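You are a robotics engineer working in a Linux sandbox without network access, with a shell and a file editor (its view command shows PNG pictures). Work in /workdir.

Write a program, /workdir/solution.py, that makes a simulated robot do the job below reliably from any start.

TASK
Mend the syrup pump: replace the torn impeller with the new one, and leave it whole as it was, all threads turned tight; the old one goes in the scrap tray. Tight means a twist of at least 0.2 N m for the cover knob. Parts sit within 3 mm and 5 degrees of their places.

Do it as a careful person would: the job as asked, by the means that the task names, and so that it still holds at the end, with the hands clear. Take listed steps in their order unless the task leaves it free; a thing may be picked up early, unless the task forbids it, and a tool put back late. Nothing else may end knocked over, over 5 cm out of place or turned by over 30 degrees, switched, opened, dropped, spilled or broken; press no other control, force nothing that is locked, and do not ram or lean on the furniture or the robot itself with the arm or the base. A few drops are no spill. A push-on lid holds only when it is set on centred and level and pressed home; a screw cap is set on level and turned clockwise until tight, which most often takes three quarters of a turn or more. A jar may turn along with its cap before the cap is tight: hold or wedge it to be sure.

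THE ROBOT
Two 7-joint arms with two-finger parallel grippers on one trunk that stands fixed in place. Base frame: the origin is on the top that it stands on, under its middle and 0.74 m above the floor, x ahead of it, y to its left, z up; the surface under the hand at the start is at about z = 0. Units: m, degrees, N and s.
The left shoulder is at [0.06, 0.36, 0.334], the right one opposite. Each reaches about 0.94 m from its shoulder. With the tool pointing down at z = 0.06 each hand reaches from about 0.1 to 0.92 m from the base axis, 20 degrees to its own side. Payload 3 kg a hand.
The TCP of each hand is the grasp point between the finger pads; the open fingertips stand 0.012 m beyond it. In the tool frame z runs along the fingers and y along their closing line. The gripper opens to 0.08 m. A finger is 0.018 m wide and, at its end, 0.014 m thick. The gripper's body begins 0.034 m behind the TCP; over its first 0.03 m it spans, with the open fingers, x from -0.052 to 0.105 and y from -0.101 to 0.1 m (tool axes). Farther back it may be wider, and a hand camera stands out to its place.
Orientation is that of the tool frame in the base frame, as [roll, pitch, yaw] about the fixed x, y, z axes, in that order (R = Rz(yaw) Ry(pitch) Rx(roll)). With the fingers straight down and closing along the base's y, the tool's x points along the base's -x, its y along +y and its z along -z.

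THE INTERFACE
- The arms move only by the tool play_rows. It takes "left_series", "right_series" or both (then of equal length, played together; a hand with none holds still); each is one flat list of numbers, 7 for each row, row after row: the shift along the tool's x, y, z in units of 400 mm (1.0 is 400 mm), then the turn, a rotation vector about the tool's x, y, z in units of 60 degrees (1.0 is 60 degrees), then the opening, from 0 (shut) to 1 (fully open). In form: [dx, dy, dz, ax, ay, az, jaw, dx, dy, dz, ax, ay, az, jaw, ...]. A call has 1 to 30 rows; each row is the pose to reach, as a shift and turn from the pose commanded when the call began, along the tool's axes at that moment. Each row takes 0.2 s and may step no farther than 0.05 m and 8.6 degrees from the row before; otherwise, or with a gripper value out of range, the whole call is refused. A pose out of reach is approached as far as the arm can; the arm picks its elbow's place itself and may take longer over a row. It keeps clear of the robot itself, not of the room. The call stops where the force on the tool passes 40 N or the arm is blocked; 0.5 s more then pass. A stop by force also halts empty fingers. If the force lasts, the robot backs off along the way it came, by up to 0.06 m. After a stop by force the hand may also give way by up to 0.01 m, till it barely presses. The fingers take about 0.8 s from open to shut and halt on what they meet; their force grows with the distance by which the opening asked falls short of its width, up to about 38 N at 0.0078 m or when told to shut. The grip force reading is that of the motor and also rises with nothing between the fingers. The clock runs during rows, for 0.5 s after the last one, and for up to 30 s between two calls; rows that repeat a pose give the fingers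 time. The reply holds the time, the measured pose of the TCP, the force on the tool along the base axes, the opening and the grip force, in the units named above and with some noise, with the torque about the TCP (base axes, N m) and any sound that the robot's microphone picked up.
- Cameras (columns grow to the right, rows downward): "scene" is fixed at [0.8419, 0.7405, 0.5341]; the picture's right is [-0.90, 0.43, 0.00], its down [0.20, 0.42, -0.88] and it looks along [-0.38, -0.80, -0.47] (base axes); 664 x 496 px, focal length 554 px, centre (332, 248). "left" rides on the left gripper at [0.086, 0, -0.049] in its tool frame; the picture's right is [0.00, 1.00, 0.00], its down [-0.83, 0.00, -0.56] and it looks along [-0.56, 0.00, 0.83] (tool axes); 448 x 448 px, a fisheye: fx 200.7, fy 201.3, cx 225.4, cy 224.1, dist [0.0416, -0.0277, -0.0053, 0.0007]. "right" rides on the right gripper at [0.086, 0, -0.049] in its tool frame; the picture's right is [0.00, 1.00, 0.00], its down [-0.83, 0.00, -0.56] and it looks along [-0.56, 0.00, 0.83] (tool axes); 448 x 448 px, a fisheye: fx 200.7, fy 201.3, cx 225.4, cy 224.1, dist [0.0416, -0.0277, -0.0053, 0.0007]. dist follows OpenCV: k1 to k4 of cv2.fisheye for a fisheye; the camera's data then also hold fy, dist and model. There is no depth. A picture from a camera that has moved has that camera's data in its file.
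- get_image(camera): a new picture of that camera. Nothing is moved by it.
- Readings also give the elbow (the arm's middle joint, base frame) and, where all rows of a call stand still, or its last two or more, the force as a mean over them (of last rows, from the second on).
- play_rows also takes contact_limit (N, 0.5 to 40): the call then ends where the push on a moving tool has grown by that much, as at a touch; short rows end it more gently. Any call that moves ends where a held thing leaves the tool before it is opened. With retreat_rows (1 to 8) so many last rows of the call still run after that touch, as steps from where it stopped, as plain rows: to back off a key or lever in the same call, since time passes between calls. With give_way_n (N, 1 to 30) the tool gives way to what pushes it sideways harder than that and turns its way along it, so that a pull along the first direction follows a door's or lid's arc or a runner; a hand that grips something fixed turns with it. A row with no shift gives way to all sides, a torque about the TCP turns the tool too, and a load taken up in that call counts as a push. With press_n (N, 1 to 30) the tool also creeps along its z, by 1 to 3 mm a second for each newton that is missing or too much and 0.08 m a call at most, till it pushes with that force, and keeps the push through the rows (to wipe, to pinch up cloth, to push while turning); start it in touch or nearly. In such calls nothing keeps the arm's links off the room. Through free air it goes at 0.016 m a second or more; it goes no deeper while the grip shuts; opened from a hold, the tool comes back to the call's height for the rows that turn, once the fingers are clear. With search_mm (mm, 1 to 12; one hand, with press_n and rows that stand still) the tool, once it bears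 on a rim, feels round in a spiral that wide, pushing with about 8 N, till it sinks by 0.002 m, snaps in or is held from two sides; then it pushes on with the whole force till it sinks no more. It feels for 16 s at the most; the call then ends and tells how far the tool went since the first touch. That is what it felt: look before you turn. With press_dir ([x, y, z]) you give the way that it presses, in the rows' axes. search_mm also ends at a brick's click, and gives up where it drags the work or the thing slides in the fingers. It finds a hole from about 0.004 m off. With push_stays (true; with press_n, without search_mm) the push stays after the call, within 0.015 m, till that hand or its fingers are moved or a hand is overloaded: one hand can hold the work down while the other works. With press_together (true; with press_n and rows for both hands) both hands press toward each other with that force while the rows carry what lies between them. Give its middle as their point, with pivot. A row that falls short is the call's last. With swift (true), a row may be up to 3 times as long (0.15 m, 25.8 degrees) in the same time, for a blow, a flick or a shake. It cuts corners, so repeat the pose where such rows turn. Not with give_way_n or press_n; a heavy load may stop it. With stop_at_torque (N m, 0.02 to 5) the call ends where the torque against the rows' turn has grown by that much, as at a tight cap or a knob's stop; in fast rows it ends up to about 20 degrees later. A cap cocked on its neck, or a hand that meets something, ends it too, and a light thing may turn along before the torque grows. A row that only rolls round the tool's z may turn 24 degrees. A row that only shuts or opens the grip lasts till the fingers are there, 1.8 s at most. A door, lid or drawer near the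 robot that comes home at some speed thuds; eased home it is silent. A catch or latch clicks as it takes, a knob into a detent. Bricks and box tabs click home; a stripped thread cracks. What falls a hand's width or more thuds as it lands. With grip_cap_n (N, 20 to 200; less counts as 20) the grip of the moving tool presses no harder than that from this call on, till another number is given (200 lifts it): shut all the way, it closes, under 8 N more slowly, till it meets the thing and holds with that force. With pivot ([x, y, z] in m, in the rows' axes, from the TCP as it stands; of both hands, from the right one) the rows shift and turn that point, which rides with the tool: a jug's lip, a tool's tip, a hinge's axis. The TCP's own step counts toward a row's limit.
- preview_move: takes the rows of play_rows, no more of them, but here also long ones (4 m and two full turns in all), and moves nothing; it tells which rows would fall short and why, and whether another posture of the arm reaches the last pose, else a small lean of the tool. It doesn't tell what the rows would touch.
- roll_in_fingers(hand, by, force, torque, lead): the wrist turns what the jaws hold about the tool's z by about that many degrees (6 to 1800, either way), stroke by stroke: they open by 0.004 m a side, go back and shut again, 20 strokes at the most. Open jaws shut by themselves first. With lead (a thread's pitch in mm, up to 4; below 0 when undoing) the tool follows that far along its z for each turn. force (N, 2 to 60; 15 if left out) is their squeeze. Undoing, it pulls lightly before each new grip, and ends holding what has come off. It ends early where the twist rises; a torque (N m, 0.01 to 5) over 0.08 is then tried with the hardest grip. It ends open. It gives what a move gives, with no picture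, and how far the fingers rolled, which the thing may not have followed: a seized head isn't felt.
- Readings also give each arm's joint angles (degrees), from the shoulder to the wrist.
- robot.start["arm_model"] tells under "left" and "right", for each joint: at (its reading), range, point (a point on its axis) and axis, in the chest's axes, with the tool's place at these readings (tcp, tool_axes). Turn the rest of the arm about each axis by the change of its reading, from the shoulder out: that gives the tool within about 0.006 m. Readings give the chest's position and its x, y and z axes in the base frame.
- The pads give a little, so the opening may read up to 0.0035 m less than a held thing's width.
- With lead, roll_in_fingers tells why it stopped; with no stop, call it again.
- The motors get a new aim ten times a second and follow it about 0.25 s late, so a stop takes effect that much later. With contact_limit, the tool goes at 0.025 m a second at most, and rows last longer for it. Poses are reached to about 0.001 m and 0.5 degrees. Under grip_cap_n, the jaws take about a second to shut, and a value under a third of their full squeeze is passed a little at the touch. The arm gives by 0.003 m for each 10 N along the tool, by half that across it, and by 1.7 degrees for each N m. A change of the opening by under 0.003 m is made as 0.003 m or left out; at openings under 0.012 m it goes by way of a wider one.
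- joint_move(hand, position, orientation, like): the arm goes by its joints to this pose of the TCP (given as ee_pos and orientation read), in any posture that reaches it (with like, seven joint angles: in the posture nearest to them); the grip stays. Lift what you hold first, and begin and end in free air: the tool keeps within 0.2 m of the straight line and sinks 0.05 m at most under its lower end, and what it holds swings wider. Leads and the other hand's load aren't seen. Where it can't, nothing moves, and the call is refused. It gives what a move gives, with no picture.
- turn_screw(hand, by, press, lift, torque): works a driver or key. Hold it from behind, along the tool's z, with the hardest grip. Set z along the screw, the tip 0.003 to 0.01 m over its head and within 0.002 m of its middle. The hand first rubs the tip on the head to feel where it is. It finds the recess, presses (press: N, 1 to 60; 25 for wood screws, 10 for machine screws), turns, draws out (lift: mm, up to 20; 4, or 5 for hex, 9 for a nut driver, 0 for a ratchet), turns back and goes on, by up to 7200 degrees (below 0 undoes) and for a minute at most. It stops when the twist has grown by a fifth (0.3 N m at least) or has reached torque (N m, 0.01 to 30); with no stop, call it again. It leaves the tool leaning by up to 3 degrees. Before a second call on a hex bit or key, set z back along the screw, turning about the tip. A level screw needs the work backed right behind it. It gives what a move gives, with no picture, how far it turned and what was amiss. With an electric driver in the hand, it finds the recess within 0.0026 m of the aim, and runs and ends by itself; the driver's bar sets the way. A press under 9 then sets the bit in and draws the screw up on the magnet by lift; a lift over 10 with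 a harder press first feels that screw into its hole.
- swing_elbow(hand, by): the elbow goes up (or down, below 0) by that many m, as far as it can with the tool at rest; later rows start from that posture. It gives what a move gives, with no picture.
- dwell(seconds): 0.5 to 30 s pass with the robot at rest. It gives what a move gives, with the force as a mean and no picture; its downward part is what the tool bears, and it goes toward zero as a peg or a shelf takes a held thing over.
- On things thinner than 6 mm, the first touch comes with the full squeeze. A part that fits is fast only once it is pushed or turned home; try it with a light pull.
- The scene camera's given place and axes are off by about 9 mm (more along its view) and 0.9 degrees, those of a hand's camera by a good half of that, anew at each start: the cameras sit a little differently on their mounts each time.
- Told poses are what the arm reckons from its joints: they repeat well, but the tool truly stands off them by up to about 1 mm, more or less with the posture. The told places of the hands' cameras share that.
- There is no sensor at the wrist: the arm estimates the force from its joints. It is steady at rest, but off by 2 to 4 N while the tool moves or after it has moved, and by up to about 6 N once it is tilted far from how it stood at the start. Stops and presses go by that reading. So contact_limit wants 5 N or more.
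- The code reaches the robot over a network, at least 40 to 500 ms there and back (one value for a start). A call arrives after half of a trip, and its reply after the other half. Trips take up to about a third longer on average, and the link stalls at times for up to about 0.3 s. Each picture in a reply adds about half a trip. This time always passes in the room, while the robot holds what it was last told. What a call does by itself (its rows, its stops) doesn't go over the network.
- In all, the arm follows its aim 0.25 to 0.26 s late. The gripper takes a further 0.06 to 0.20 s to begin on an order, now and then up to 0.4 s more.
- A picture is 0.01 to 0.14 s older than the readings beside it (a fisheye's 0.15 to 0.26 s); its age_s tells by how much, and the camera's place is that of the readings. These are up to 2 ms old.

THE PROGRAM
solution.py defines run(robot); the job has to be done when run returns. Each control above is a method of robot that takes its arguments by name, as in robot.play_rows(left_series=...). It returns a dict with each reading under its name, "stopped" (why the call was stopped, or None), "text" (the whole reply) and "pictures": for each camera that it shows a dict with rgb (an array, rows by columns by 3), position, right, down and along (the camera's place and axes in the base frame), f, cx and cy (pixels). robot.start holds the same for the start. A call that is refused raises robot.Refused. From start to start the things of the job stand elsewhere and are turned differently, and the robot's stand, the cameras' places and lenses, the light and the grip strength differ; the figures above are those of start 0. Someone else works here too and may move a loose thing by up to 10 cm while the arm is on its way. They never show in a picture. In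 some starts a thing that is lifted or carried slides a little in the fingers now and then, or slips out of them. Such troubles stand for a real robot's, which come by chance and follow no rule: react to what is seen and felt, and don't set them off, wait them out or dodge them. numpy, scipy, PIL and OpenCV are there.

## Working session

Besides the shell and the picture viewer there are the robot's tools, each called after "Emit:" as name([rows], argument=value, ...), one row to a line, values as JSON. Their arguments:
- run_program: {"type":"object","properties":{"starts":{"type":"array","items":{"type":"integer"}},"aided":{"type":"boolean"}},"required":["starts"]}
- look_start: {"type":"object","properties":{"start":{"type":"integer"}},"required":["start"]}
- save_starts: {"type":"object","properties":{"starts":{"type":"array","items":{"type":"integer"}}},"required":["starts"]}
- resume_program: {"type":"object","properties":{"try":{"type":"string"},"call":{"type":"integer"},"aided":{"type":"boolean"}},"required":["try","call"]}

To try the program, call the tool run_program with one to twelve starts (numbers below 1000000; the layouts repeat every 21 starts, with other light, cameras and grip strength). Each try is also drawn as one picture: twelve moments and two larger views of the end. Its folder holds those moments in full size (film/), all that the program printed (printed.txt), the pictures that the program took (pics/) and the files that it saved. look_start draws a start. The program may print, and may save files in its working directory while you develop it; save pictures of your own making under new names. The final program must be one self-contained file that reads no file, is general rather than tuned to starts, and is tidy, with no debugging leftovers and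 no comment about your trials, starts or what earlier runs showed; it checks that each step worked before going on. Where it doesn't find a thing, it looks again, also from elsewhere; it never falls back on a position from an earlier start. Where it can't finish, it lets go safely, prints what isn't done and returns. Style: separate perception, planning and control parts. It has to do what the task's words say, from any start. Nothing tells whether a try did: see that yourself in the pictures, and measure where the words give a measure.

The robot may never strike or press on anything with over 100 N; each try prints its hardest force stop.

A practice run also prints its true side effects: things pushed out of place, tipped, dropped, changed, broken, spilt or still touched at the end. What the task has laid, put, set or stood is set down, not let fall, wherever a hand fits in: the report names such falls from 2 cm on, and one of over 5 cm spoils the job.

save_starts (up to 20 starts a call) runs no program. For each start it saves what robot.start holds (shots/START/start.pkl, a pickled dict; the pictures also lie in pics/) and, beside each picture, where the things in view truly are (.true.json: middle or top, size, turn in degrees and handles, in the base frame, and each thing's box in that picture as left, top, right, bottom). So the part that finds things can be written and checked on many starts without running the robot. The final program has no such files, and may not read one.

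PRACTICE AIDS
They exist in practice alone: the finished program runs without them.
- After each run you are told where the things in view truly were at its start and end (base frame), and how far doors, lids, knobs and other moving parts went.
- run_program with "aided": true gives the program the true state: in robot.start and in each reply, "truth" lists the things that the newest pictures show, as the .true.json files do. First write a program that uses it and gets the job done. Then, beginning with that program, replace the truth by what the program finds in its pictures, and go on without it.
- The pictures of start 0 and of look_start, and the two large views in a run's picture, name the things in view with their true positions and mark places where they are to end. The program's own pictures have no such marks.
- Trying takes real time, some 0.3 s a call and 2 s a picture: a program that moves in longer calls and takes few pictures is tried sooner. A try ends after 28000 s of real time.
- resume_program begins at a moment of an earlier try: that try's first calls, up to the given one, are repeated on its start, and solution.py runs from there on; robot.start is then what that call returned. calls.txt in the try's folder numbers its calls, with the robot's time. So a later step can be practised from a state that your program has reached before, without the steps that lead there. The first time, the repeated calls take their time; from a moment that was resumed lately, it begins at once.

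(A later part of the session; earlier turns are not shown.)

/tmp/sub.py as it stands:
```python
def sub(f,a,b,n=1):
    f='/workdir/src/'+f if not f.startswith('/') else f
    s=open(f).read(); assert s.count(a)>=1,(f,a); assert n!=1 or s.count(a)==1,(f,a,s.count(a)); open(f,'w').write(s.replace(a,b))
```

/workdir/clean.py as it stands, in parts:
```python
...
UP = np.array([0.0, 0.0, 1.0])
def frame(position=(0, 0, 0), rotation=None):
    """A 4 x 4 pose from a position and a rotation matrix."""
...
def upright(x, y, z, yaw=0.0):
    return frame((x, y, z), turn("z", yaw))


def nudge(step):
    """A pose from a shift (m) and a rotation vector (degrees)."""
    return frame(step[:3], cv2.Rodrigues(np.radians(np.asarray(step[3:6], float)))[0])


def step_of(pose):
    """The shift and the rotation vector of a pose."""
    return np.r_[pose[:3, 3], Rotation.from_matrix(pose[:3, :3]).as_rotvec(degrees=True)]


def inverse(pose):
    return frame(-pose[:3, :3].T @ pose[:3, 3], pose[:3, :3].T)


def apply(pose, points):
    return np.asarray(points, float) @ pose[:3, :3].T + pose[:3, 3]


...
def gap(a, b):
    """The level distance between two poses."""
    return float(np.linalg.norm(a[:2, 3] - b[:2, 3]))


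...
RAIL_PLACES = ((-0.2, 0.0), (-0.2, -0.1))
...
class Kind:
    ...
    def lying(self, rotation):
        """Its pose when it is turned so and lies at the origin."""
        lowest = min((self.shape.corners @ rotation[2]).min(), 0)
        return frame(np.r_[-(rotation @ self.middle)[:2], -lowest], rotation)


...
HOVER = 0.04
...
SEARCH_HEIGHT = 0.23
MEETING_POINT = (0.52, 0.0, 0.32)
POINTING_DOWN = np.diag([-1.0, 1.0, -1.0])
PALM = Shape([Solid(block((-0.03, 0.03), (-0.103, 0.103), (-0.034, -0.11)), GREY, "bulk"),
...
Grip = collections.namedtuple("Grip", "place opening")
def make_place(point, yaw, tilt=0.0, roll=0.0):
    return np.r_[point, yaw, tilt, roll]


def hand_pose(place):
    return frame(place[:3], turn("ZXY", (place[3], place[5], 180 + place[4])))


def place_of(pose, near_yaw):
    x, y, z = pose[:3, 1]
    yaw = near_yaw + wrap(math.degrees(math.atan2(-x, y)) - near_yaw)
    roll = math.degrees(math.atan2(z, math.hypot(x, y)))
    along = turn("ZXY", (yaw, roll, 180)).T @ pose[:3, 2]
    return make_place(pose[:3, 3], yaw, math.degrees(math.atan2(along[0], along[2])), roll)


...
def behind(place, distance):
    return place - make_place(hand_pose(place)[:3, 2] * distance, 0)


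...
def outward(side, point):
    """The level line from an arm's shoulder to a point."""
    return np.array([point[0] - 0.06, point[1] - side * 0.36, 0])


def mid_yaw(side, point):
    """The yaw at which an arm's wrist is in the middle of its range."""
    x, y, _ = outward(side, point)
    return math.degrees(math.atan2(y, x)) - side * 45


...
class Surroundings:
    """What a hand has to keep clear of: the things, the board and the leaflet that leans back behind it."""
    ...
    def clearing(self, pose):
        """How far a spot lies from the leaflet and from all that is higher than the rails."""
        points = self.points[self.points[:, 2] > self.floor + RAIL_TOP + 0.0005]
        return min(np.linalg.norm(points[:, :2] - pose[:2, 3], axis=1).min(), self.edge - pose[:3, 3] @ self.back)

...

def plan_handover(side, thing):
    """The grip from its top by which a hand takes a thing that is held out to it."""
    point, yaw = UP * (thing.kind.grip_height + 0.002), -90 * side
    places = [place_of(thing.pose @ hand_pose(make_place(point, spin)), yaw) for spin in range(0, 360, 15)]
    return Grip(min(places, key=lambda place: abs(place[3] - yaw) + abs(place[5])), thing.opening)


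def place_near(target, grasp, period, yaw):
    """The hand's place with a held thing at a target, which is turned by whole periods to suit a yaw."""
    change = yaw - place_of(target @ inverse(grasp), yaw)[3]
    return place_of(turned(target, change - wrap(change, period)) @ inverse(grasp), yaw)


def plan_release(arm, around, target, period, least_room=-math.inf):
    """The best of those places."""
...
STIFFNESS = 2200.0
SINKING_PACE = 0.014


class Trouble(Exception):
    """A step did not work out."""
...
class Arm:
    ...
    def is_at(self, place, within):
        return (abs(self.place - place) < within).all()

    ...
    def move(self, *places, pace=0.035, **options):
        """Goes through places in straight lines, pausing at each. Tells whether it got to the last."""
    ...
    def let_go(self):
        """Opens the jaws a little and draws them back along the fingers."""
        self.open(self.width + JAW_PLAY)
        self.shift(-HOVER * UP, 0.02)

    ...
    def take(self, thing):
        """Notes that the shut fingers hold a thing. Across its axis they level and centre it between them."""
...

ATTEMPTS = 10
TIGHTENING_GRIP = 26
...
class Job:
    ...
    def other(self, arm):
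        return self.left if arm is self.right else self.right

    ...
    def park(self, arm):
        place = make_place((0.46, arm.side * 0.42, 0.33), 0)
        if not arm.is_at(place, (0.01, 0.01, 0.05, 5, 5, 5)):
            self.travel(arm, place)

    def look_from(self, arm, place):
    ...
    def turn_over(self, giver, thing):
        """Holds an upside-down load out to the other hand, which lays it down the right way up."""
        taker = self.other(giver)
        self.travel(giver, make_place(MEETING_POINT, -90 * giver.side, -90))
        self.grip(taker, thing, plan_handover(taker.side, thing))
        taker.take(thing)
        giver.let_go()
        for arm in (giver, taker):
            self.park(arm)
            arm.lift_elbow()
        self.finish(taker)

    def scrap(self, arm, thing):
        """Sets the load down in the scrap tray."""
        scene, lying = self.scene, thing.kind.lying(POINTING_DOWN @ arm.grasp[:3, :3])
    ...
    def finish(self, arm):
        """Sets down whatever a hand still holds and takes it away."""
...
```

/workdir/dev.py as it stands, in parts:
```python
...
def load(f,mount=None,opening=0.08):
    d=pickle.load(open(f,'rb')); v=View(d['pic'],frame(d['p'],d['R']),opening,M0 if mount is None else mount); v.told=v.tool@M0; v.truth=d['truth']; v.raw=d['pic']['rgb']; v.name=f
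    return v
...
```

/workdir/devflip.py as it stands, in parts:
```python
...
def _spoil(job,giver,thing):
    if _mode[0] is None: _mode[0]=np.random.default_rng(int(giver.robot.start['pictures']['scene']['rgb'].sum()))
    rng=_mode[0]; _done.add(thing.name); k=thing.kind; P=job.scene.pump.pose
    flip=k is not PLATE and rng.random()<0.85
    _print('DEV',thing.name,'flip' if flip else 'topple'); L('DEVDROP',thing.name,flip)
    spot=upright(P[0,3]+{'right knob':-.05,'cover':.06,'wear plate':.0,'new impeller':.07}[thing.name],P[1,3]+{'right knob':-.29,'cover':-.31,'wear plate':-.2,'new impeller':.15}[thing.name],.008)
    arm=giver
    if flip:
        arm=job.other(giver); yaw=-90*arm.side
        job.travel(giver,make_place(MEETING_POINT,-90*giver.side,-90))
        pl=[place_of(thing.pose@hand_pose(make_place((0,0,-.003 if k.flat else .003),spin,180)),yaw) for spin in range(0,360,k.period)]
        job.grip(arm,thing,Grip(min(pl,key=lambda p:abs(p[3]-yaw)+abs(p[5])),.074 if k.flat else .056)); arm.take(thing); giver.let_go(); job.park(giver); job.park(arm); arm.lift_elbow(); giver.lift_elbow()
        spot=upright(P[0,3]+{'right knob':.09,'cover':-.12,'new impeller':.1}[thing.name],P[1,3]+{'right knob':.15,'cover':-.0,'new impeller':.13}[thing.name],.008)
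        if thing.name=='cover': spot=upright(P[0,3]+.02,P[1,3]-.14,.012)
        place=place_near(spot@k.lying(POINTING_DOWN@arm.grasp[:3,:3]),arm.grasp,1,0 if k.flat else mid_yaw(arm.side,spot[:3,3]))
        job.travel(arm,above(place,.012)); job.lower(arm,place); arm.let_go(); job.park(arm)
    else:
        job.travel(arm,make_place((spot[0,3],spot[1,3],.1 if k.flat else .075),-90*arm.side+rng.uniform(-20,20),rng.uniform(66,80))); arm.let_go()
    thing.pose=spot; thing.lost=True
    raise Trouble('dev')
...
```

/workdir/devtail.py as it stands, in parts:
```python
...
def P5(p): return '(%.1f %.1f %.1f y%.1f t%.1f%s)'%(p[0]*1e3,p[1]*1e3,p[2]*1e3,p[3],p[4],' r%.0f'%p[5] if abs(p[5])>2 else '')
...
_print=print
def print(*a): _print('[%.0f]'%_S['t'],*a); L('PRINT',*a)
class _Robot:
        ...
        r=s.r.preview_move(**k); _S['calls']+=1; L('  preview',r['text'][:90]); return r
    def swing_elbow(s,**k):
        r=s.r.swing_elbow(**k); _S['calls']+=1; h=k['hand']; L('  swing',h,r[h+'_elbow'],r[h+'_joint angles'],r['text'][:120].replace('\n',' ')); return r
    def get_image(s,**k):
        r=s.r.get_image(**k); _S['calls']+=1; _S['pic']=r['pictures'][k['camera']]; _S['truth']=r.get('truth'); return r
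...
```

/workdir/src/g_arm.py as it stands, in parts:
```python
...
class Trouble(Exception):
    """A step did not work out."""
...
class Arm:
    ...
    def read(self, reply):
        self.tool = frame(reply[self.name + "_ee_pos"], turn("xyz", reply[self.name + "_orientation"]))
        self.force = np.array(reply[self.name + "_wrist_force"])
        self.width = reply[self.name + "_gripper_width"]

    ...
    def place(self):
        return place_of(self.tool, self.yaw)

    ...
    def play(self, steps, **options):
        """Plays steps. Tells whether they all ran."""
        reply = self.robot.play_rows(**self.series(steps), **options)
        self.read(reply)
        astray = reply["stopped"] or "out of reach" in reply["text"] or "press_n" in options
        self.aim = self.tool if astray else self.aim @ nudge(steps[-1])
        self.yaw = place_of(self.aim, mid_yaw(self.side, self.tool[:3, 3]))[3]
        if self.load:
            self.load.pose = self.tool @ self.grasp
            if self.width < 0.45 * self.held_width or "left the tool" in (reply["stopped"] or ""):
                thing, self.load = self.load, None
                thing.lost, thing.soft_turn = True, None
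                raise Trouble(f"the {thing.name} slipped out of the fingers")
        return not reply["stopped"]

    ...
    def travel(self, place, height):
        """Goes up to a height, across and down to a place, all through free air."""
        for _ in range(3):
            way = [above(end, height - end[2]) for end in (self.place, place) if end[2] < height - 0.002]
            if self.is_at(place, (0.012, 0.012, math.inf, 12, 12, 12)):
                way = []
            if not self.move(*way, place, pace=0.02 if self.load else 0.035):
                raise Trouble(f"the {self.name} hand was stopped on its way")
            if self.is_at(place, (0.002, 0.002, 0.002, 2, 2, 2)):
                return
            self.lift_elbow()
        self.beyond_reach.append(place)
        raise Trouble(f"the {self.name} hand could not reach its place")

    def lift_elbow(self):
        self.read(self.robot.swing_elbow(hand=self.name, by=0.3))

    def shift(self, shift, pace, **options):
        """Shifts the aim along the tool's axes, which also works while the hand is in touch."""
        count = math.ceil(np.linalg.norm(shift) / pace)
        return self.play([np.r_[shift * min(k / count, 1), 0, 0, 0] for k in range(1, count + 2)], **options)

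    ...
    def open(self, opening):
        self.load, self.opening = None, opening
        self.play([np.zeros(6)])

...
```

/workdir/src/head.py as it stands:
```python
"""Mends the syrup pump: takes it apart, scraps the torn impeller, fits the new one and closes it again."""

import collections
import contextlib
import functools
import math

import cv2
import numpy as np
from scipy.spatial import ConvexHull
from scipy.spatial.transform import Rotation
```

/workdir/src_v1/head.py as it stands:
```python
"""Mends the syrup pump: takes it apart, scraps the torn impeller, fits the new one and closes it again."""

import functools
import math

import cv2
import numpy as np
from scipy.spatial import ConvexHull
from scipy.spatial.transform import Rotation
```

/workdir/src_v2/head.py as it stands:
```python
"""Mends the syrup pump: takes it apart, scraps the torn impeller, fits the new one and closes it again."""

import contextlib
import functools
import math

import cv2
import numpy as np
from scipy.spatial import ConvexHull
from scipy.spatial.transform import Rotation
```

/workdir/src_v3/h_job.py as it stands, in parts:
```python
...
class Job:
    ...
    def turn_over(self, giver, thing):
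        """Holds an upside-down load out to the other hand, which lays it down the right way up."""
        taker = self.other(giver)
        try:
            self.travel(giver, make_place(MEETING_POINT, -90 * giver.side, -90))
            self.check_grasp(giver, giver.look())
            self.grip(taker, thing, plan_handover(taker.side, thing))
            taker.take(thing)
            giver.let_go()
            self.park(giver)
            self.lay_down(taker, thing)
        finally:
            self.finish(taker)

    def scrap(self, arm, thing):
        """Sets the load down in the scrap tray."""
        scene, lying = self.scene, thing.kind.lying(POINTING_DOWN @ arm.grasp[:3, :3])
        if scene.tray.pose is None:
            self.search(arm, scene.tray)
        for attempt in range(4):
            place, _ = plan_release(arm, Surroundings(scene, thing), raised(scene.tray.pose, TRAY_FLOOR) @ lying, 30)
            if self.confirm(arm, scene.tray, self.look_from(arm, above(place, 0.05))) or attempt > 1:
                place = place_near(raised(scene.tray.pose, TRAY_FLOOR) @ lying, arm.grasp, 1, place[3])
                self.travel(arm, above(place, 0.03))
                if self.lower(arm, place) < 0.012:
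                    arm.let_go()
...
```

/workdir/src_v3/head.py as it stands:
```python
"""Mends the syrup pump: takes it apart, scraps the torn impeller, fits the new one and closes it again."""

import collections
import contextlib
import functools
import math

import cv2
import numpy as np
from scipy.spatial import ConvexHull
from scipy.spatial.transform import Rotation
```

```bash
cd /workdir
python3 -c "
import pickle
d=pickle.load(open('shots/0/start.pkl','rb'))
print(d['arm_model']['left']['range'])"
cat > /tmp/e.py <<'E'
exec(open('/tmp/sub.py').read())
sub('g_arm.py','''            self.lift_elbow()
''','''            if np.linalg.norm(self.force) > 12:
                raise Trouble(f"the {self.name} hand met something on its way")
''')
sub('g_arm.py','''    def lift_elbow(self):
        self.read(self.robot.swing_elbow(hand=self.name, by=0.3))
''','''    def swing(self, place, posture):
        """Goes to a place high in free air by its joints, in about the given posture of a left arm."""
        pose, mirror = hand_pose(place), np.array([self.side, 1] * 4)[:7]
        orientation = Rotation.from_matrix(pose[:3, :3]).as_euler("xyz", degrees=True)
        reply = self.robot.joint_move(hand=self.name, position=place[:3].tolist(), orientation=orientation.tolist(),
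                                      like=(mirror * posture).tolist())
        if not self.follow(reply, pose):
            raise Trouble(f"the {self.name} hand was stopped on its way")
''')
sub('g_arm.py','''        self.read(reply)
        astray = reply["stopped"] or "out of reach" in reply["text"] or "press_n" in options
        self.aim = self.tool if astray else self.aim @ nudge(steps[-1])
''','''        return self.follow(reply, None if "press_n" in options else self.aim @ nudge(steps[-1]))

    def follow(self, reply, aim):
        """Takes in the reply to a move and checks that the load is still held. Tells whether the move ran through."""
        self.read(reply)
        self.aim = self.tool if aim is None or reply["stopped"] or "out of reach" in reply["text"] else aim
''')
sub('/workdir/devtail.py',"def swing_elbow(s,**k):\n        r=s.r.swing_elbow(**k)","def joint_move(s,**k):\n        r=s.r.joint_move(**k); _S['t']=r['time']")
sub('/workdir/devtail.py',"r['text'][:120].replace('\\n',' ')","r[h+'_ee_pos'],r[h+'_gripper_width'],r['stopped']")
E
python3 /tmp/e.py
cat > devx.py <<'E'

def run(robot):
    r=_Robot(robot); job=Job(r); R,Lf=job.right,job.left
    def J(a,w):
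        q=robot.dwell(seconds=.5); _print(w,a.name,P5(a.place),q[a.name+'_joint angles'],q[a.name+'_elbow'])
    job.park(Lf); job.park(R)
    for a in (Lf,R):
        J(a,'park'); job.travel(a,make_place((.52,a.side*.05,.32),-90*a.side,-87)); J(a,'rows'); q=robot.dwell(seconds=.5)
        if a is Lf: post=np.array(q['left_joint angles'])
        a.swing(make_place((0.46, a.side * 0.42, 0.33), 0),(0,-25,0,144,0,60,0)); J(a,'back')
        a.swing(make_place((.52,a.side*.05,.32),-90*a.side,-87),post); J(a,'swung')
        a.shift(-HOVER*UP,.02); J(a,'shifted')
        a.swing(make_place((0.46, a.side * 0.42, 0.33), 0),(0,-25,0,144,0,60,0)); J(a,'back')
E
./build.sh devtail.py devx.py
```

```text
[[-164.0, 164.0], [-99.0, 99.0], [-164.0, 164.0], [6.0, 174.0], [-164.0, 164.0], [-33.0, 179.0], [-209.0, 119.0]]
```

Emit:
run_program(starts=[7], aided=true)

```text
start 7: the program ran to its end; ended at 60 s after 28 calls; force stops 0; side effects: none; picture: runs/023_start7/film.png
truly, at the start (base frame, m): new impeller middle [0.371, -0.074, 0.026], turned 159.0 degrees; wear plate middle [0.475, -0.03, 0.096], turned 90.0 degrees; pump cover middle [0.475, -0.03, 0.113], turned 90.0 degrees; cover knob middle [0.475, -0.076, 0.124], turned 90.0 degrees; cover knob middle [0.475, 0.016, 0.124], turned 90.0 degrees; scrap tray top [0.485, 0.25, 0.012], turned 90.0 degrees; scrap tray middle [0.485, 0.25, 0.02], turned 90.0 degrees; tape dispenser middle [0.5, 0.6, 0.196], turned -90.0 degrees; stapler arm middle [0.29, 0.609, 0.201], turned to -0.0 degrees (shut 0.0, open 9.0); stapler middle [0.29, 0.61, 0.176], turned -100.0 degrees
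truly, at the end (base frame, m): new impeller middle [0.371, -0.074, 0.026], turned 159.0 degrees; wear plate middle [0.475, -0.03, 0.096], turned 90.0 degrees; pump cover middle [0.475, -0.03, 0.113], turned 90.0 degrees; cover knob middle [0.475, -0.076, 0.124], turned 90.0 degrees; cover knob middle [0.475, 0.016, 0.124], turned 90.0 degrees; scrap tray top [0.485, 0.25, 0.012], turned 90.0 degrees; tape dispenser middle [0.5, 0.6, 0.196], turned -90.0 degrees; stapler arm middle [0.29, 0.609, 0.201], turned to -0.0 degrees (shut 0.0, open 9.0); stapler middle [0.29, 0.61, 0.176], turned -100.0 degrees; scrap tray middle [0.485, 0.25, 0.02], turned 90.0 degrees; cheesecloth middle [0.22, -0.459, 0.028], its own corners [[0.236, -0.44, 0.009], [0.277, -0.351, 0.005], [0.244, -0.523, 0.03], [0.18, -0.607, 0.001]], 21% lying open
truly, parts that move: stapler arm turns from 0 (shut) to 9 (open) degrees: -0 at the start, -0 to -0 on the way, -0 at the end
park left (460.0 419.8 329.7 y0.0 t0.0) [-1.1, -25.1, -7.0, 144.5, -3.4, 60.4, -5.7] [-0.0, 0.369, 0.6549]
rows left (520.1 50.1 319.4 y-90.1 t-86.8) [114.7, -82.9, -89.4, 142.3, 13.3, 13.4, -99.5] [0.2659, 0.6101, 0.374]
back left (460.1 419.6 329.5 y-0.1 t0.0) [-3.0, -25.0, -5.1, 144.5, -2.5, 60.3, -6.6] [0.0009, 0.3641, 0.655]
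swung left (520.0 50.0 319.9 y-90.1 t-87.1) [114.7, -83.6, -89.6, 142.4, 12.0, 13.2, -98.4] [0.2661, 0.6111, 0.3699]
shifted left (519.9 89.9 321.8 y-90.0 t-87.0) [107.7, -82.9, -89.3, 144.1, 11.5, 18.5, -97.9] [0.234, 0.633, 0.3742]
back left (459.6 419.8 329.9 y0.1 t-0.3) [-3.0, -25.2, -5.2, 144.8, -2.5, 60.0, -6.4] [-0.0001, 0.3639, 0.655]
park right (460.0 -419.6 330.2 y0.0 t-0.1) [-2.2, -25.0, -5.9, 144.6, -2.9, 60.3, -6.1] [-0.0, -0.366, 0.6549]
rows right (520.2 -50.0 319.3 y90.2 t-87.1) [114.8, -82.5, -89.3, 142.1, 15.4, 13.7, -101.4] [0.2661, -0.61, 0.3761]
back right (460.0 -420.2 329.5 y0.1 t0.0) [-3.2, -25.0, -5.1, 144.6, -2.4, 60.3, -6.7] [0.0011, -0.364, 0.655]
swung right (520.3 -49.8 320.1 y90.0 t-87.0) [-65.2, 83.7, 90.3, 142.3, 11.0, 13.1, -98.1] [0.267, -0.6111, 0.369]
shifted right (520.4 -90.0 322.0 y90.0 t-86.9) [-72.3, 83.2, 90.6, 144.1, 10.3, 18.4, -97.4] [0.234, -0.634, 0.3719]
back right (460.5 -420.1 330.1 y-0.1 t0.0) [-3.3, -24.9, -4.9, 144.5, -2.5, 60.4, -6.4] [0.001, -0.3639, 0.6549]
```

```bash
cd /workdir; cat > /tmp/ik.py <<'E'
exec(open('/workdir/dv.py').read())
from scipy.optimize import least_squares
d=pickle.load(open('/workdir/shots/0/start.pkl','rb')); m=d['arm_model']['left']
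def fk(q):
    T=np.eye(4); pts=[]
    for a,p,ax,v in zip(m['at'],m['point'],m['axis'],q):
        pts.append(apply(T,p)+(0,0,.334)); T=T@frame(p)@nudge(np.r_[0,0,0,np.array(ax)*(v-a)])@frame(-np.array(p))
    return frame((0,0,.334))@T@frame(m['tcp'],np.array(m['tool_axes']).T),pts
print(place_of(fk([114.7, -82.9, -89.4, 142.3, 13.3, 13.4, -99.5])[0],-90))
lo,hi=np.array(m['range']).T; rng=np.random.default_rng(0)
for y in (0.0,0.1):
  G=hand_pose(make_place((.52,y,.32),-90,-87)); seen=[]
  for _ in range(30):
    r=least_squares(lambda q:np.r_[step_of(inverse(G)@fk(q)[0])*[1e3,1e3,1e3,3,3,3],q[2]*.05],rng.uniform(lo,hi)*.6+[0,0,0,30,0,0,0],bounds=(lo,hi))
    if r.cost<1 and not any(abs(r.x-s).max()<5 for s in seen): seen.append(r.x); print(y,r.x.round(),fk(r.x)[1][3])
Q=np.array([-3,-25,-5,144,-2,60,-6.])
E
python3 /tmp/ik.py
```

```text
[  0.52   0.05   0.32 -90.09 -86.85   0.04]
0.0 [  21.    7.   -0.  132.  104.   74. -141.] [0.17 0.32 0.64]
0.1 [   8.    4.   -0.  137.   94.   83. -141.] [0.16 0.35 0.64]
```

```bash
cd /workdir; cat >> /tmp/ik.py <<'E'
for k in np.linspace(0,1,11):
    T,p=fk(np.array([16,6,0,134,100,78,-141.])*(1-k)+Q*k); print(round(k,1),(place_of(T,-45)*[1e3,1e3,1e3,1,1,1]).round(),p[3],p[4])
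E
python3 /tmp/ik.py | tail -11
cat > /tmp/e.py <<'E'
exec(open('/tmp/sub.py').read())
sub('g_arm.py','''in about the given posture of a left arm."""
        pose, mirror = hand_pose(place), np.array([self.side, 1] * 4)[:7]
''','''in about the given posture."""
        pose = hand_pose(place)
''')
sub('g_arm.py','like=(mirror * posture).tolist())','like=posture)')
sub('g_arm.py','SINKING_PACE = 0.014\n','''SINKING_PACE = 0.014
DOWNWARD_POSTURE = [0, -25, 0, 145, 0, 60, 0]
SIDEWAYS_POSTURE = [15, 5, 0, 135, 100, 80, -140]
''')
sub('f_plan.py','MEETING_POINT = (0.52, 0.0, 0.32)\n','')
sub('f_plan.py','''def plan_handover(side, thing):''','''def parking_place(side):
    return make_place((0.46, side * 0.42, 0.33), 0)


def offering_place(side):
    """Where a hand holds its load out to the other one."""
    return make_place((0.52, 0, 0.33), -90 * side, -87)


def plan_handover(side, thing):''')
sub('h_job.py','''        place = make_place((0.46, arm.side * 0.42, 0.33), 0)
        if not arm.is_at(place, (0.01, 0.01, 0.05, 5, 5, 5)):
            self.travel(arm, place)
''','''        place = parking_place(arm.side)
        if arm.place[4] < -75:
            arm.swing(place, DOWNWARD_POSTURE)
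        elif not arm.is_at(place, (0.01, 0.01, 0.05, 5, 5, 5)):
            self.travel(arm, place)
''')
sub('h_job.py','''        self.travel(giver, make_place(MEETING_POINT, -90 * giver.side, -90))
        self.grip(taker, thing, plan_handover(taker.side, thing))
        taker.take(thing)
        giver.let_go()
        for arm in (giver, taker):
            self.park(arm)
            arm.lift_elbow()
        self.finish(taker)
''','''        self.park(giver)
        try:
            giver.swing(offering_place(giver.side), SIDEWAYS_POSTURE)
            grip = plan_handover(taker.side, thing)
            taker.swing(behind(grip.place, 2 * HOVER), SIDEWAYS_POSTURE)
            taker.move(behind(grip.place, HOVER))
            self.grip(taker, thing, grip)
            taker.take(thing)
            giver.let_go()
        finally:
            for arm in (taker, giver) if giver.load else (giver, taker):
                if not arm.load:
                    arm.let_go()
                arm.swing(parking_place(arm.side), DOWNWARD_POSTURE)
        self.finish(taker)
''')
sub('h_job.py','''        if arm.place[4] < -75:
            arm.swing(place, DOWNWARD_POSTURE)
        elif not arm''','''        if not arm''')
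sub('h_job.py','''            taker.take(thing)
            giver.let_go()
        finally:
            for arm in (taker, giver) if giver.load else (giver, taker):
                if not arm.load:
                    arm.let_go()
                arm.swing(parking_place(arm.side), DOWNWARD_POSTURE)
        self.finish(taker)
''','''            taker.take(thing)
        finally:
            freed = giver if taker.load else taker
            freed.let_go()
            for arm in (freed, self.other(freed)):
                arm.swing(parking_place(arm.side), DOWNWARD_POSTURE)
        self.finish(taker)
''')
s=open('devflip.py').read()
s=s.replace("job.travel(giver,make_place(MEETING_POINT,-90*giver.side,-90))","job.park(giver); giver.swing(offering_place(giver.side),SIDEWAYS_POSTURE)")
s=s.replace("job.grip(arm,thing,Grip(min(pl,key=lambda p:abs(p[3]-yaw)+abs(p[5])),.074 if k.flat else .056)); arm.take(thing); giver.let_go(); job.park(giver); job.park(arm); arm.lift_elbow(); giver.lift_elbow()",
 "p=min(pl,key=lambda p:abs(p[3]-yaw)+abs(p[5])); arm.open(.074); arm.swing(behind(p,.08),SIDEWAYS_POSTURE); arm.move(behind(p,.04)); job.grip(arm,thing,Grip(p,.074 if k.flat else .056)); arm.take(thing); giver.let_go(); giver.swing(parking_place(giver.side),DOWNWARD_POSTURE); arm.swing(parking_place(arm.side),DOWNWARD_POSTURE)")
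s=s.replace("spot=upright(P[0,3]+.02,P[1,3]-.14,.012)","spot=upright(P[0,3]+.09,P[1,3]+.15,.008)")
s=s.replace("{'right knob':.09,","{'right knob':-.1,").replace("{'right knob':.15,","{'right knob':.06,").replace("'new impeller':.1}[thing.name],P[1,3]+{'right knob':.06,'cover':-.0,'new impeller':.13}","'new impeller':.12}[thing.name],P[1,3]+{'right knob':.06,'cover':-.0,'new impeller':-.02}")
s=s.replace("place=place_near(spot@k.lying(POINTING_DOWN@arm.grasp[:3,:3]),arm.grasp,1,0 if k.flat else mid_yaw(arm.side,spot[:3,3]))",
"""ar=Surroundings(job.scene,thing)
        for _ in range(200):
            spot=upright(P[0,3]+rng.uniform(-.11,.12),P[1,3]+rng.uniform(-.3,.2),.008)
            if ar.clearing(spot)<k.radius+.01 or np.linalg.norm(outward(arm.side,spot[:3,3]))>.72 or min(gap(spot,job.scene.rails.pose@upright(x,y,0)) for x,y in RAIL_PLACES)<.05+k.radius: continue
            place=plan_release(arm,ar,spot@k.lying(POINTING_DOWN@arm.grasp[:3,:3]),30,.006)
            if place is not None: break""")
open('devflip.py','w').write(s)
E
python3 /tmp/e.py; ./build.sh devtail.py devflip.py; sed -i 's/^ATTEMPTS = 10/ATTEMPTS = 6/' solution.py; awk 'length>120' clean.py; grep -n "def turn_over" -A20 clean.py
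```

```text
0.0 [522.  39. 320. -91. -87.   0.] [0.17 0.33 0.64] [0.47 0.24 0.4 ]
0.1 [511.  66. 315. -93. -80.  -9.] [0.16 0.34 0.65] [0.47 0.26 0.42]
0.2 [501.  97. 310. -91. -71. -19.] [0.14 0.34 0.65] [0.46 0.28 0.43]
0.3 [493. 131. 305. -85. -60. -27.] [0.12 0.35 0.65] [0.45 0.3  0.45]
0.4 [486. 168. 300. -75. -47. -32.] [0.11 0.36 0.66] [0.45 0.32 0.46]
0.5 [482. 208. 298. -62. -33. -34.] [0.09 0.36 0.66] [0.44 0.33 0.48]
0.6 [478. 249. 299. -47. -19. -32.] [0.07 0.36 0.66] [0.43 0.35 0.49]
0.7 [475. 292. 302. -33.  -9. -27.] [0.05 0.37 0.66] [0.41 0.37 0.51]
0.8 [472. 335. 310. -21.  -2. -18.] [0.04 0.37 0.66] [0.4  0.38 0.52]
0.9 [468. 377. 321. -10.   0.  -9.] [0.02 0.37 0.66] [0.39 0.4  0.53]
1.0 [465. 418. 335.   1.  -1.  -0.] [0.   0.36 0.66] [0.37 0.41 0.54]
1600:    def turn_over(self, giver, thing):
1601-        """Holds an upside-down load out to the other hand, which lays it down the right way up."""
1602-        taker = self.other(giver)
1603-        self.park(giver)
1604-        try:
1605-            giver.swing(offering_place(giver.side), SIDEWAYS_POSTURE)
1606-            grip = plan_handover(taker.side, thing)
1607-            taker.swing(behind(grip.place, 2 * HOVER), SIDEWAYS_POSTURE)
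1608-            taker.move(behind(grip.place, HOVER))
1609-            self.grip(taker, thing, grip)
1610-            taker.take(thing)
1611-        finally:
1612-            freed = giver if taker.load else taker
1613-            freed.let_go()
1614-            for arm in (freed, self.other(freed)):
1615-                arm.swing(parking_place(arm.side), DOWNWARD_POSTURE)
1616-        self.finish(taker)
1617-
1618-    def scrap(self, arm, thing):
1619-        """Sets the load down in the scrap tray."""
1620-        scene, lying = self.scene, thing.kind.lying(POINTING_DOWN @ arm.grasp[:3, :3])
```

Emit:
run_program(starts=[0,5,7,12], aided=true)

```text
start 0: the program ran to its end; ended at 777 s after 343 calls; force stops 1, the hardest at 67 N; side effects: none; picture: runs/024_start0/film.png
truly, at the start (base frame, m): new impeller middle [0.418, 0.157, 0.026], turned 37.0 degrees; wear plate middle [0.525, 0.02, 0.096], turned 90.0 degrees; pump cover middle [0.525, 0.02, 0.113], turned 90.0 degrees; cover knob middle [0.525, -0.026, 0.124], turned 90.0 degrees; cover knob middle [0.525, 0.066, 0.124], turned 90.0 degrees; scrap tray top [0.535, 0.3, 0.012], turned 90.0 degrees; scrap tray middle [0.535, 0.3, 0.02], turned 90.0 degrees; stapler arm middle [0.34, 0.659, 0.201], turned to -0.0 degrees (shut 0.0, open 9.0); stapler middle [0.34, 0.66, 0.176], turned -100.0 degrees; tape dispenser middle [0.55, 0.65, 0.196], turned -90.0 degrees; syrup pump middle [0.525, 0.02, 0.062], turned 90.0 degrees; syrup pump board middle [0.535, 0.02, 0.008], turned 90.0 degrees; syrup pump leaflet middle [0.179, 0.063, 0.133], turned 90.0 degrees
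truly, at the end (base frame, m): new impeller middle [0.513, -0.5, 0.017], turned 163.0 degrees; wear plate middle [0.535, -0.18, 0.019], turned 85.0 degrees; pump cover middle [0.635, -0.18, 0.028], turned 90.0 degrees; cover knob middle [0.476, 0.18, 0.024], turned -98.0 degrees; cover knob middle [0.455, -0.139, 0.024], turned 148.0 degrees; torn impeller middle [0.535, 0.301, 0.03], turned 89.0 degrees; scrap tray top [0.535, 0.3, 0.012], turned 90.0 degrees; tape dispenser middle [0.55, 0.65, 0.196], turned -90.0 degrees; stapler arm middle [0.34, 0.659, 0.201], turned to -0.0 degrees (shut 0.0, open 9.0); stapler middle [0.34, 0.66, 0.176], turned -100.0 degrees; scrap tray middle [0.535, 0.3, 0.02], turned 90.0 degrees; cheesecloth middle [0.27, -0.409, 0.028], its own corners [[0.286, -0.39, 0.009], [0.327, -0.301, 0.005], [0.294, -0.473, 0.03], [0.23, -0.557, 0.001]], 21% lying open
truly, parts that move: stapler arm turns from 0 (shut) to 9 (open) degrees: -0 at the start, -0 to -0 on the way, -0 at the end
DEV right knob flip
[197] Setback: dev.
DEV cover topple
[409] Setback: dev.
DEV wear plate topple
[465] Setback: the right hand was stopped on its way.
DEV new impeller flip
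[554] Setback: the new impeller slipped out of the fingers.
[771] Stopped: the new impeller was not found.
[777] Not done: fitting the new impeller, putting back the wear plate, putting back the cover, putting back the left knob, putting back the right knob.

start 5: the program ran to its end; ended at 493 s after 199 calls; force stops 0; side effects: none; picture: runs/024_start5/film.png
truly, at the start (base frame, m): new impeller middle [0.561, 0.172, 0.026], turned -45.0 degrees; wear plate middle [0.525, 0.02, 0.096], turned 90.0 degrees; pump cover middle [0.525, 0.02, 0.113], turned 90.0 degrees; cover knob middle [0.525, -0.026, 0.124], turned 90.0 degrees; cover knob middle [0.525, 0.066, 0.124], turned 90.0 degrees; scrap tray top [0.535, 0.3, 0.012], turned 90.0 degrees; syrup pump middle [0.525, 0.02, 0.062], turned 90.0 degrees; scrap tray middle [0.535, 0.3, 0.02], turned 90.0 degrees; syrup pump board middle [0.535, 0.02, 0.008], turned 90.0 degrees; tape dispenser middle [0.55, 0.65, 0.196], turned -90.0 degrees; syrup pump leaflet middle [0.205, 0.003, 0.133], turned 84.0 degrees; stapler middle [0.34, 0.66, 0.176], turned -100.0 degrees
truly, at the end (base frame, m): new impeller middle [0.561, 0.172, 0.026], turned -45.0 degrees; wear plate middle [0.525, 0.02, 0.096], turned 90.0 degrees; pump cover middle [0.525, 0.02, 0.113], turned 90.0 degrees; cover knob middle [0.347, 0.15, 0.012], turned -108.0 degrees; cover knob middle [0.525, 0.066, 0.124], turned 90.0 degrees; scrap tray top [0.535, 0.3, 0.012], turned 90.0 degrees; tape dispenser middle [0.55, 0.65, 0.196], turned -90.0 degrees; scrap tray middle [0.535, 0.3, 0.02], turned 90.0 degrees; cheesecloth middle [0.27, -0.409, 0.028], its own corners [[0.286, -0.391, 0.009], [0.327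, -0.301, 0.005], [0.294, -0.474, 0.03], [0.23, -0.557, 0.001]], 21% lying open
truly, parts that move: stapler arm turns from 0 (shut) to 9 (open) degrees: -0 at the start, -0 to -0 on the way, -0 at the end
DEV right knob flip
[196] Setback: the right knob slipped out of the fingers.
[287] Setback: the right knob slipped out of the fingers.
[484] Stopped: the right knob was not found.
[493] Not done: taking off the right knob, taking off the left knob, taking off the cover, taking off the wear plate, scrapping the torn impeller, fitting the new impeller, putting back the wear plate, putting back the cover, putting back the left knob, putting back the right knob.

start 7: the program ran to its end; ended at 1009 s after 484 calls; force stops 1, the hardest at 58 N; side effects: none; picture: runs/024_start7/film.png
truly, at the start (base frame, m): new impeller middle [0.371, -0.074, 0.026], turned 159.0 degrees; wear plate middle [0.475, -0.03, 0.096], turned 90.0 degrees; pump cover middle [0.475, -0.03, 0.113], turned 90.0 degrees; cover knob middle [0.475, -0.076, 0.124], turned 90.0 degrees; cover knob middle [0.475, 0.016, 0.124], turned 90.0 degrees; scrap tray top [0.485, 0.25, 0.012], turned 90.0 degrees; scrap tray middle [0.485, 0.25, 0.02], turned 90.0 degrees; tape dispenser middle [0.5, 0.6, 0.196], turned -90.0 degrees; stapler arm middle [0.29, 0.609, 0.201], turned to -0.0 degrees (shut 0.0, open 9.0); stapler middle [0.29, 0.61, 0.176], turned -100.0 degrees
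truly, at the end (base frame, m): new impeller middle [0.475, -0.031, 0.09], turned 150.0 degrees; wear plate middle [0.476, -0.03, 0.096], turned 90.0 degrees; pump cover middle [0.476, -0.031, 0.113], turned 90.0 degrees; cover knob middle [0.475, -0.076, 0.124], turned -85.0 degrees; cover knob middle [0.476, 0.016, 0.124], turned -62.0 degrees; torn impeller middle [0.486, 0.251, 0.03], turned 90.0 degrees; scrap tray top [0.485, 0.25, 0.012], turned 90.0 degrees; tape dispenser middle [0.5, 0.6, 0.196], turned -90.0 degrees; stapler arm middle [0.29, 0.609, 0.201], turned to -0.0 degrees (shut 0.0, open 9.0); stapler middle [0.29, 0.61, 0.176], turned -100.0 degrees; scrap tray middle [0.485, 0.25, 0.02], turned 90.0 degrees; cheesecloth middle [0.22, -0.459, 0.028], its own corners [[0.236, -0.44, 0.009], [0.277, -0.351, 0.005], [0.244, -0.523, 0.03], [0.18, -0.607, 0.001]], 21% lying open
truly, parts that move: stapler arm turns from 0 (shut) to 9 (open) degrees: -0 at the start, -0 to -0 on the way, -0 at the end
DEV right knob topple
[172] Setback: the right hand was stopped on its way.
DEV cover topple
[358] Setback: dev.
DEV wear plate topple
[420] Setback: dev.
DEV new impeller topple
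[514] Setback: the left hand was stopped on its way.
[1009] The pump is mended.

start 12: the program ran to its end; ended at 1053 s after 378 calls; force stops 1, the hardest at 50 N; side effects: pump impeller is still touched; picture: runs/024_start12/film.png
truly, at the start (base frame, m): new impeller middle [0.617, 0.013, 0.026], turned 90.0 degrees; wear plate middle [0.525, -0.03, 0.096], turned 90.0 degrees; pump cover middle [0.525, -0.03, 0.113], turned 90.0 degrees; cover knob middle [0.525, -0.076, 0.124], turned 90.0 degrees; cover knob middle [0.525, 0.016, 0.124], turned 90.0 degrees; scrap tray top [0.535, 0.25, 0.012], turned 90.0 degrees; scrap tray middle [0.535, 0.25, 0.02], turned 90.0 degrees; syrup pump middle [0.525, -0.03, 0.062], turned 90.0 degrees; syrup pump leaflet middle [0.235, -0.055, 0.133], turned 93.0 degrees; syrup pump board middle [0.535, -0.03, 0.008], turned 90.0 degrees
truly, at the end (base frame, m): new impeller middle [0.459, -0.42, 0.312], turned 90.0 degrees; wear plate middle [0.534, -0.229, 0.019], turned 91.0 degrees; pump cover middle [0.656, 0.088, 0.021], turned 89.0 degrees; cover knob middle [0.455, 0.109, 0.024], turned -121.0 degrees; cover knob middle [0.455, -0.19, 0.024], turned 150.0 degrees; torn impeller middle [0.535, 0.251, 0.03], turned 89.0 degrees; scrap tray top [0.535, 0.25, 0.012], turned 90.0 degrees; tape dispenser middle [0.55, 0.6, 0.196], turned -90.0 degrees; stapler arm middle [0.34, 0.609, 0.201], turned to -0.0 degrees (shut 0.0, open 9.0); stapler middle [0.34, 0.61, 0.176], turned -100.0 degrees; cheesecloth middle [0.27, -0.459, 0.028], its own corners [[0.286, -0.44, 0.009], [0.327, -0.351, 0.005], [0.294, -0.523, 0.03], [0.23, -0.607, 0.001]], 21% lying open; scrap tray middle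 [0.535, 0.25, 0.02], turned 90.0 degrees; marker pen middle [0.1, 0.61, 0.169], turned -170.0 degrees
truly, parts that move: stapler arm turns from 0 (shut) to 9 (open) degrees: -0 at the start, -0 to -0 on the way, -0 at the end
DEV right knob flip
[241] Setback: dev.
DEV cover flip
[531] Setback: dev.
DEV wear plate topple
[659] Setback: the right hand was stopped on its way.
DEV new impeller flip
[793] Setback: dev.
[1043] Stopped: the new impeller was not found.
[1053] Not done: fitting the new impeller, putting back the wear plate, putting back the cover, putting back the left knob, putting back the right knob.
```

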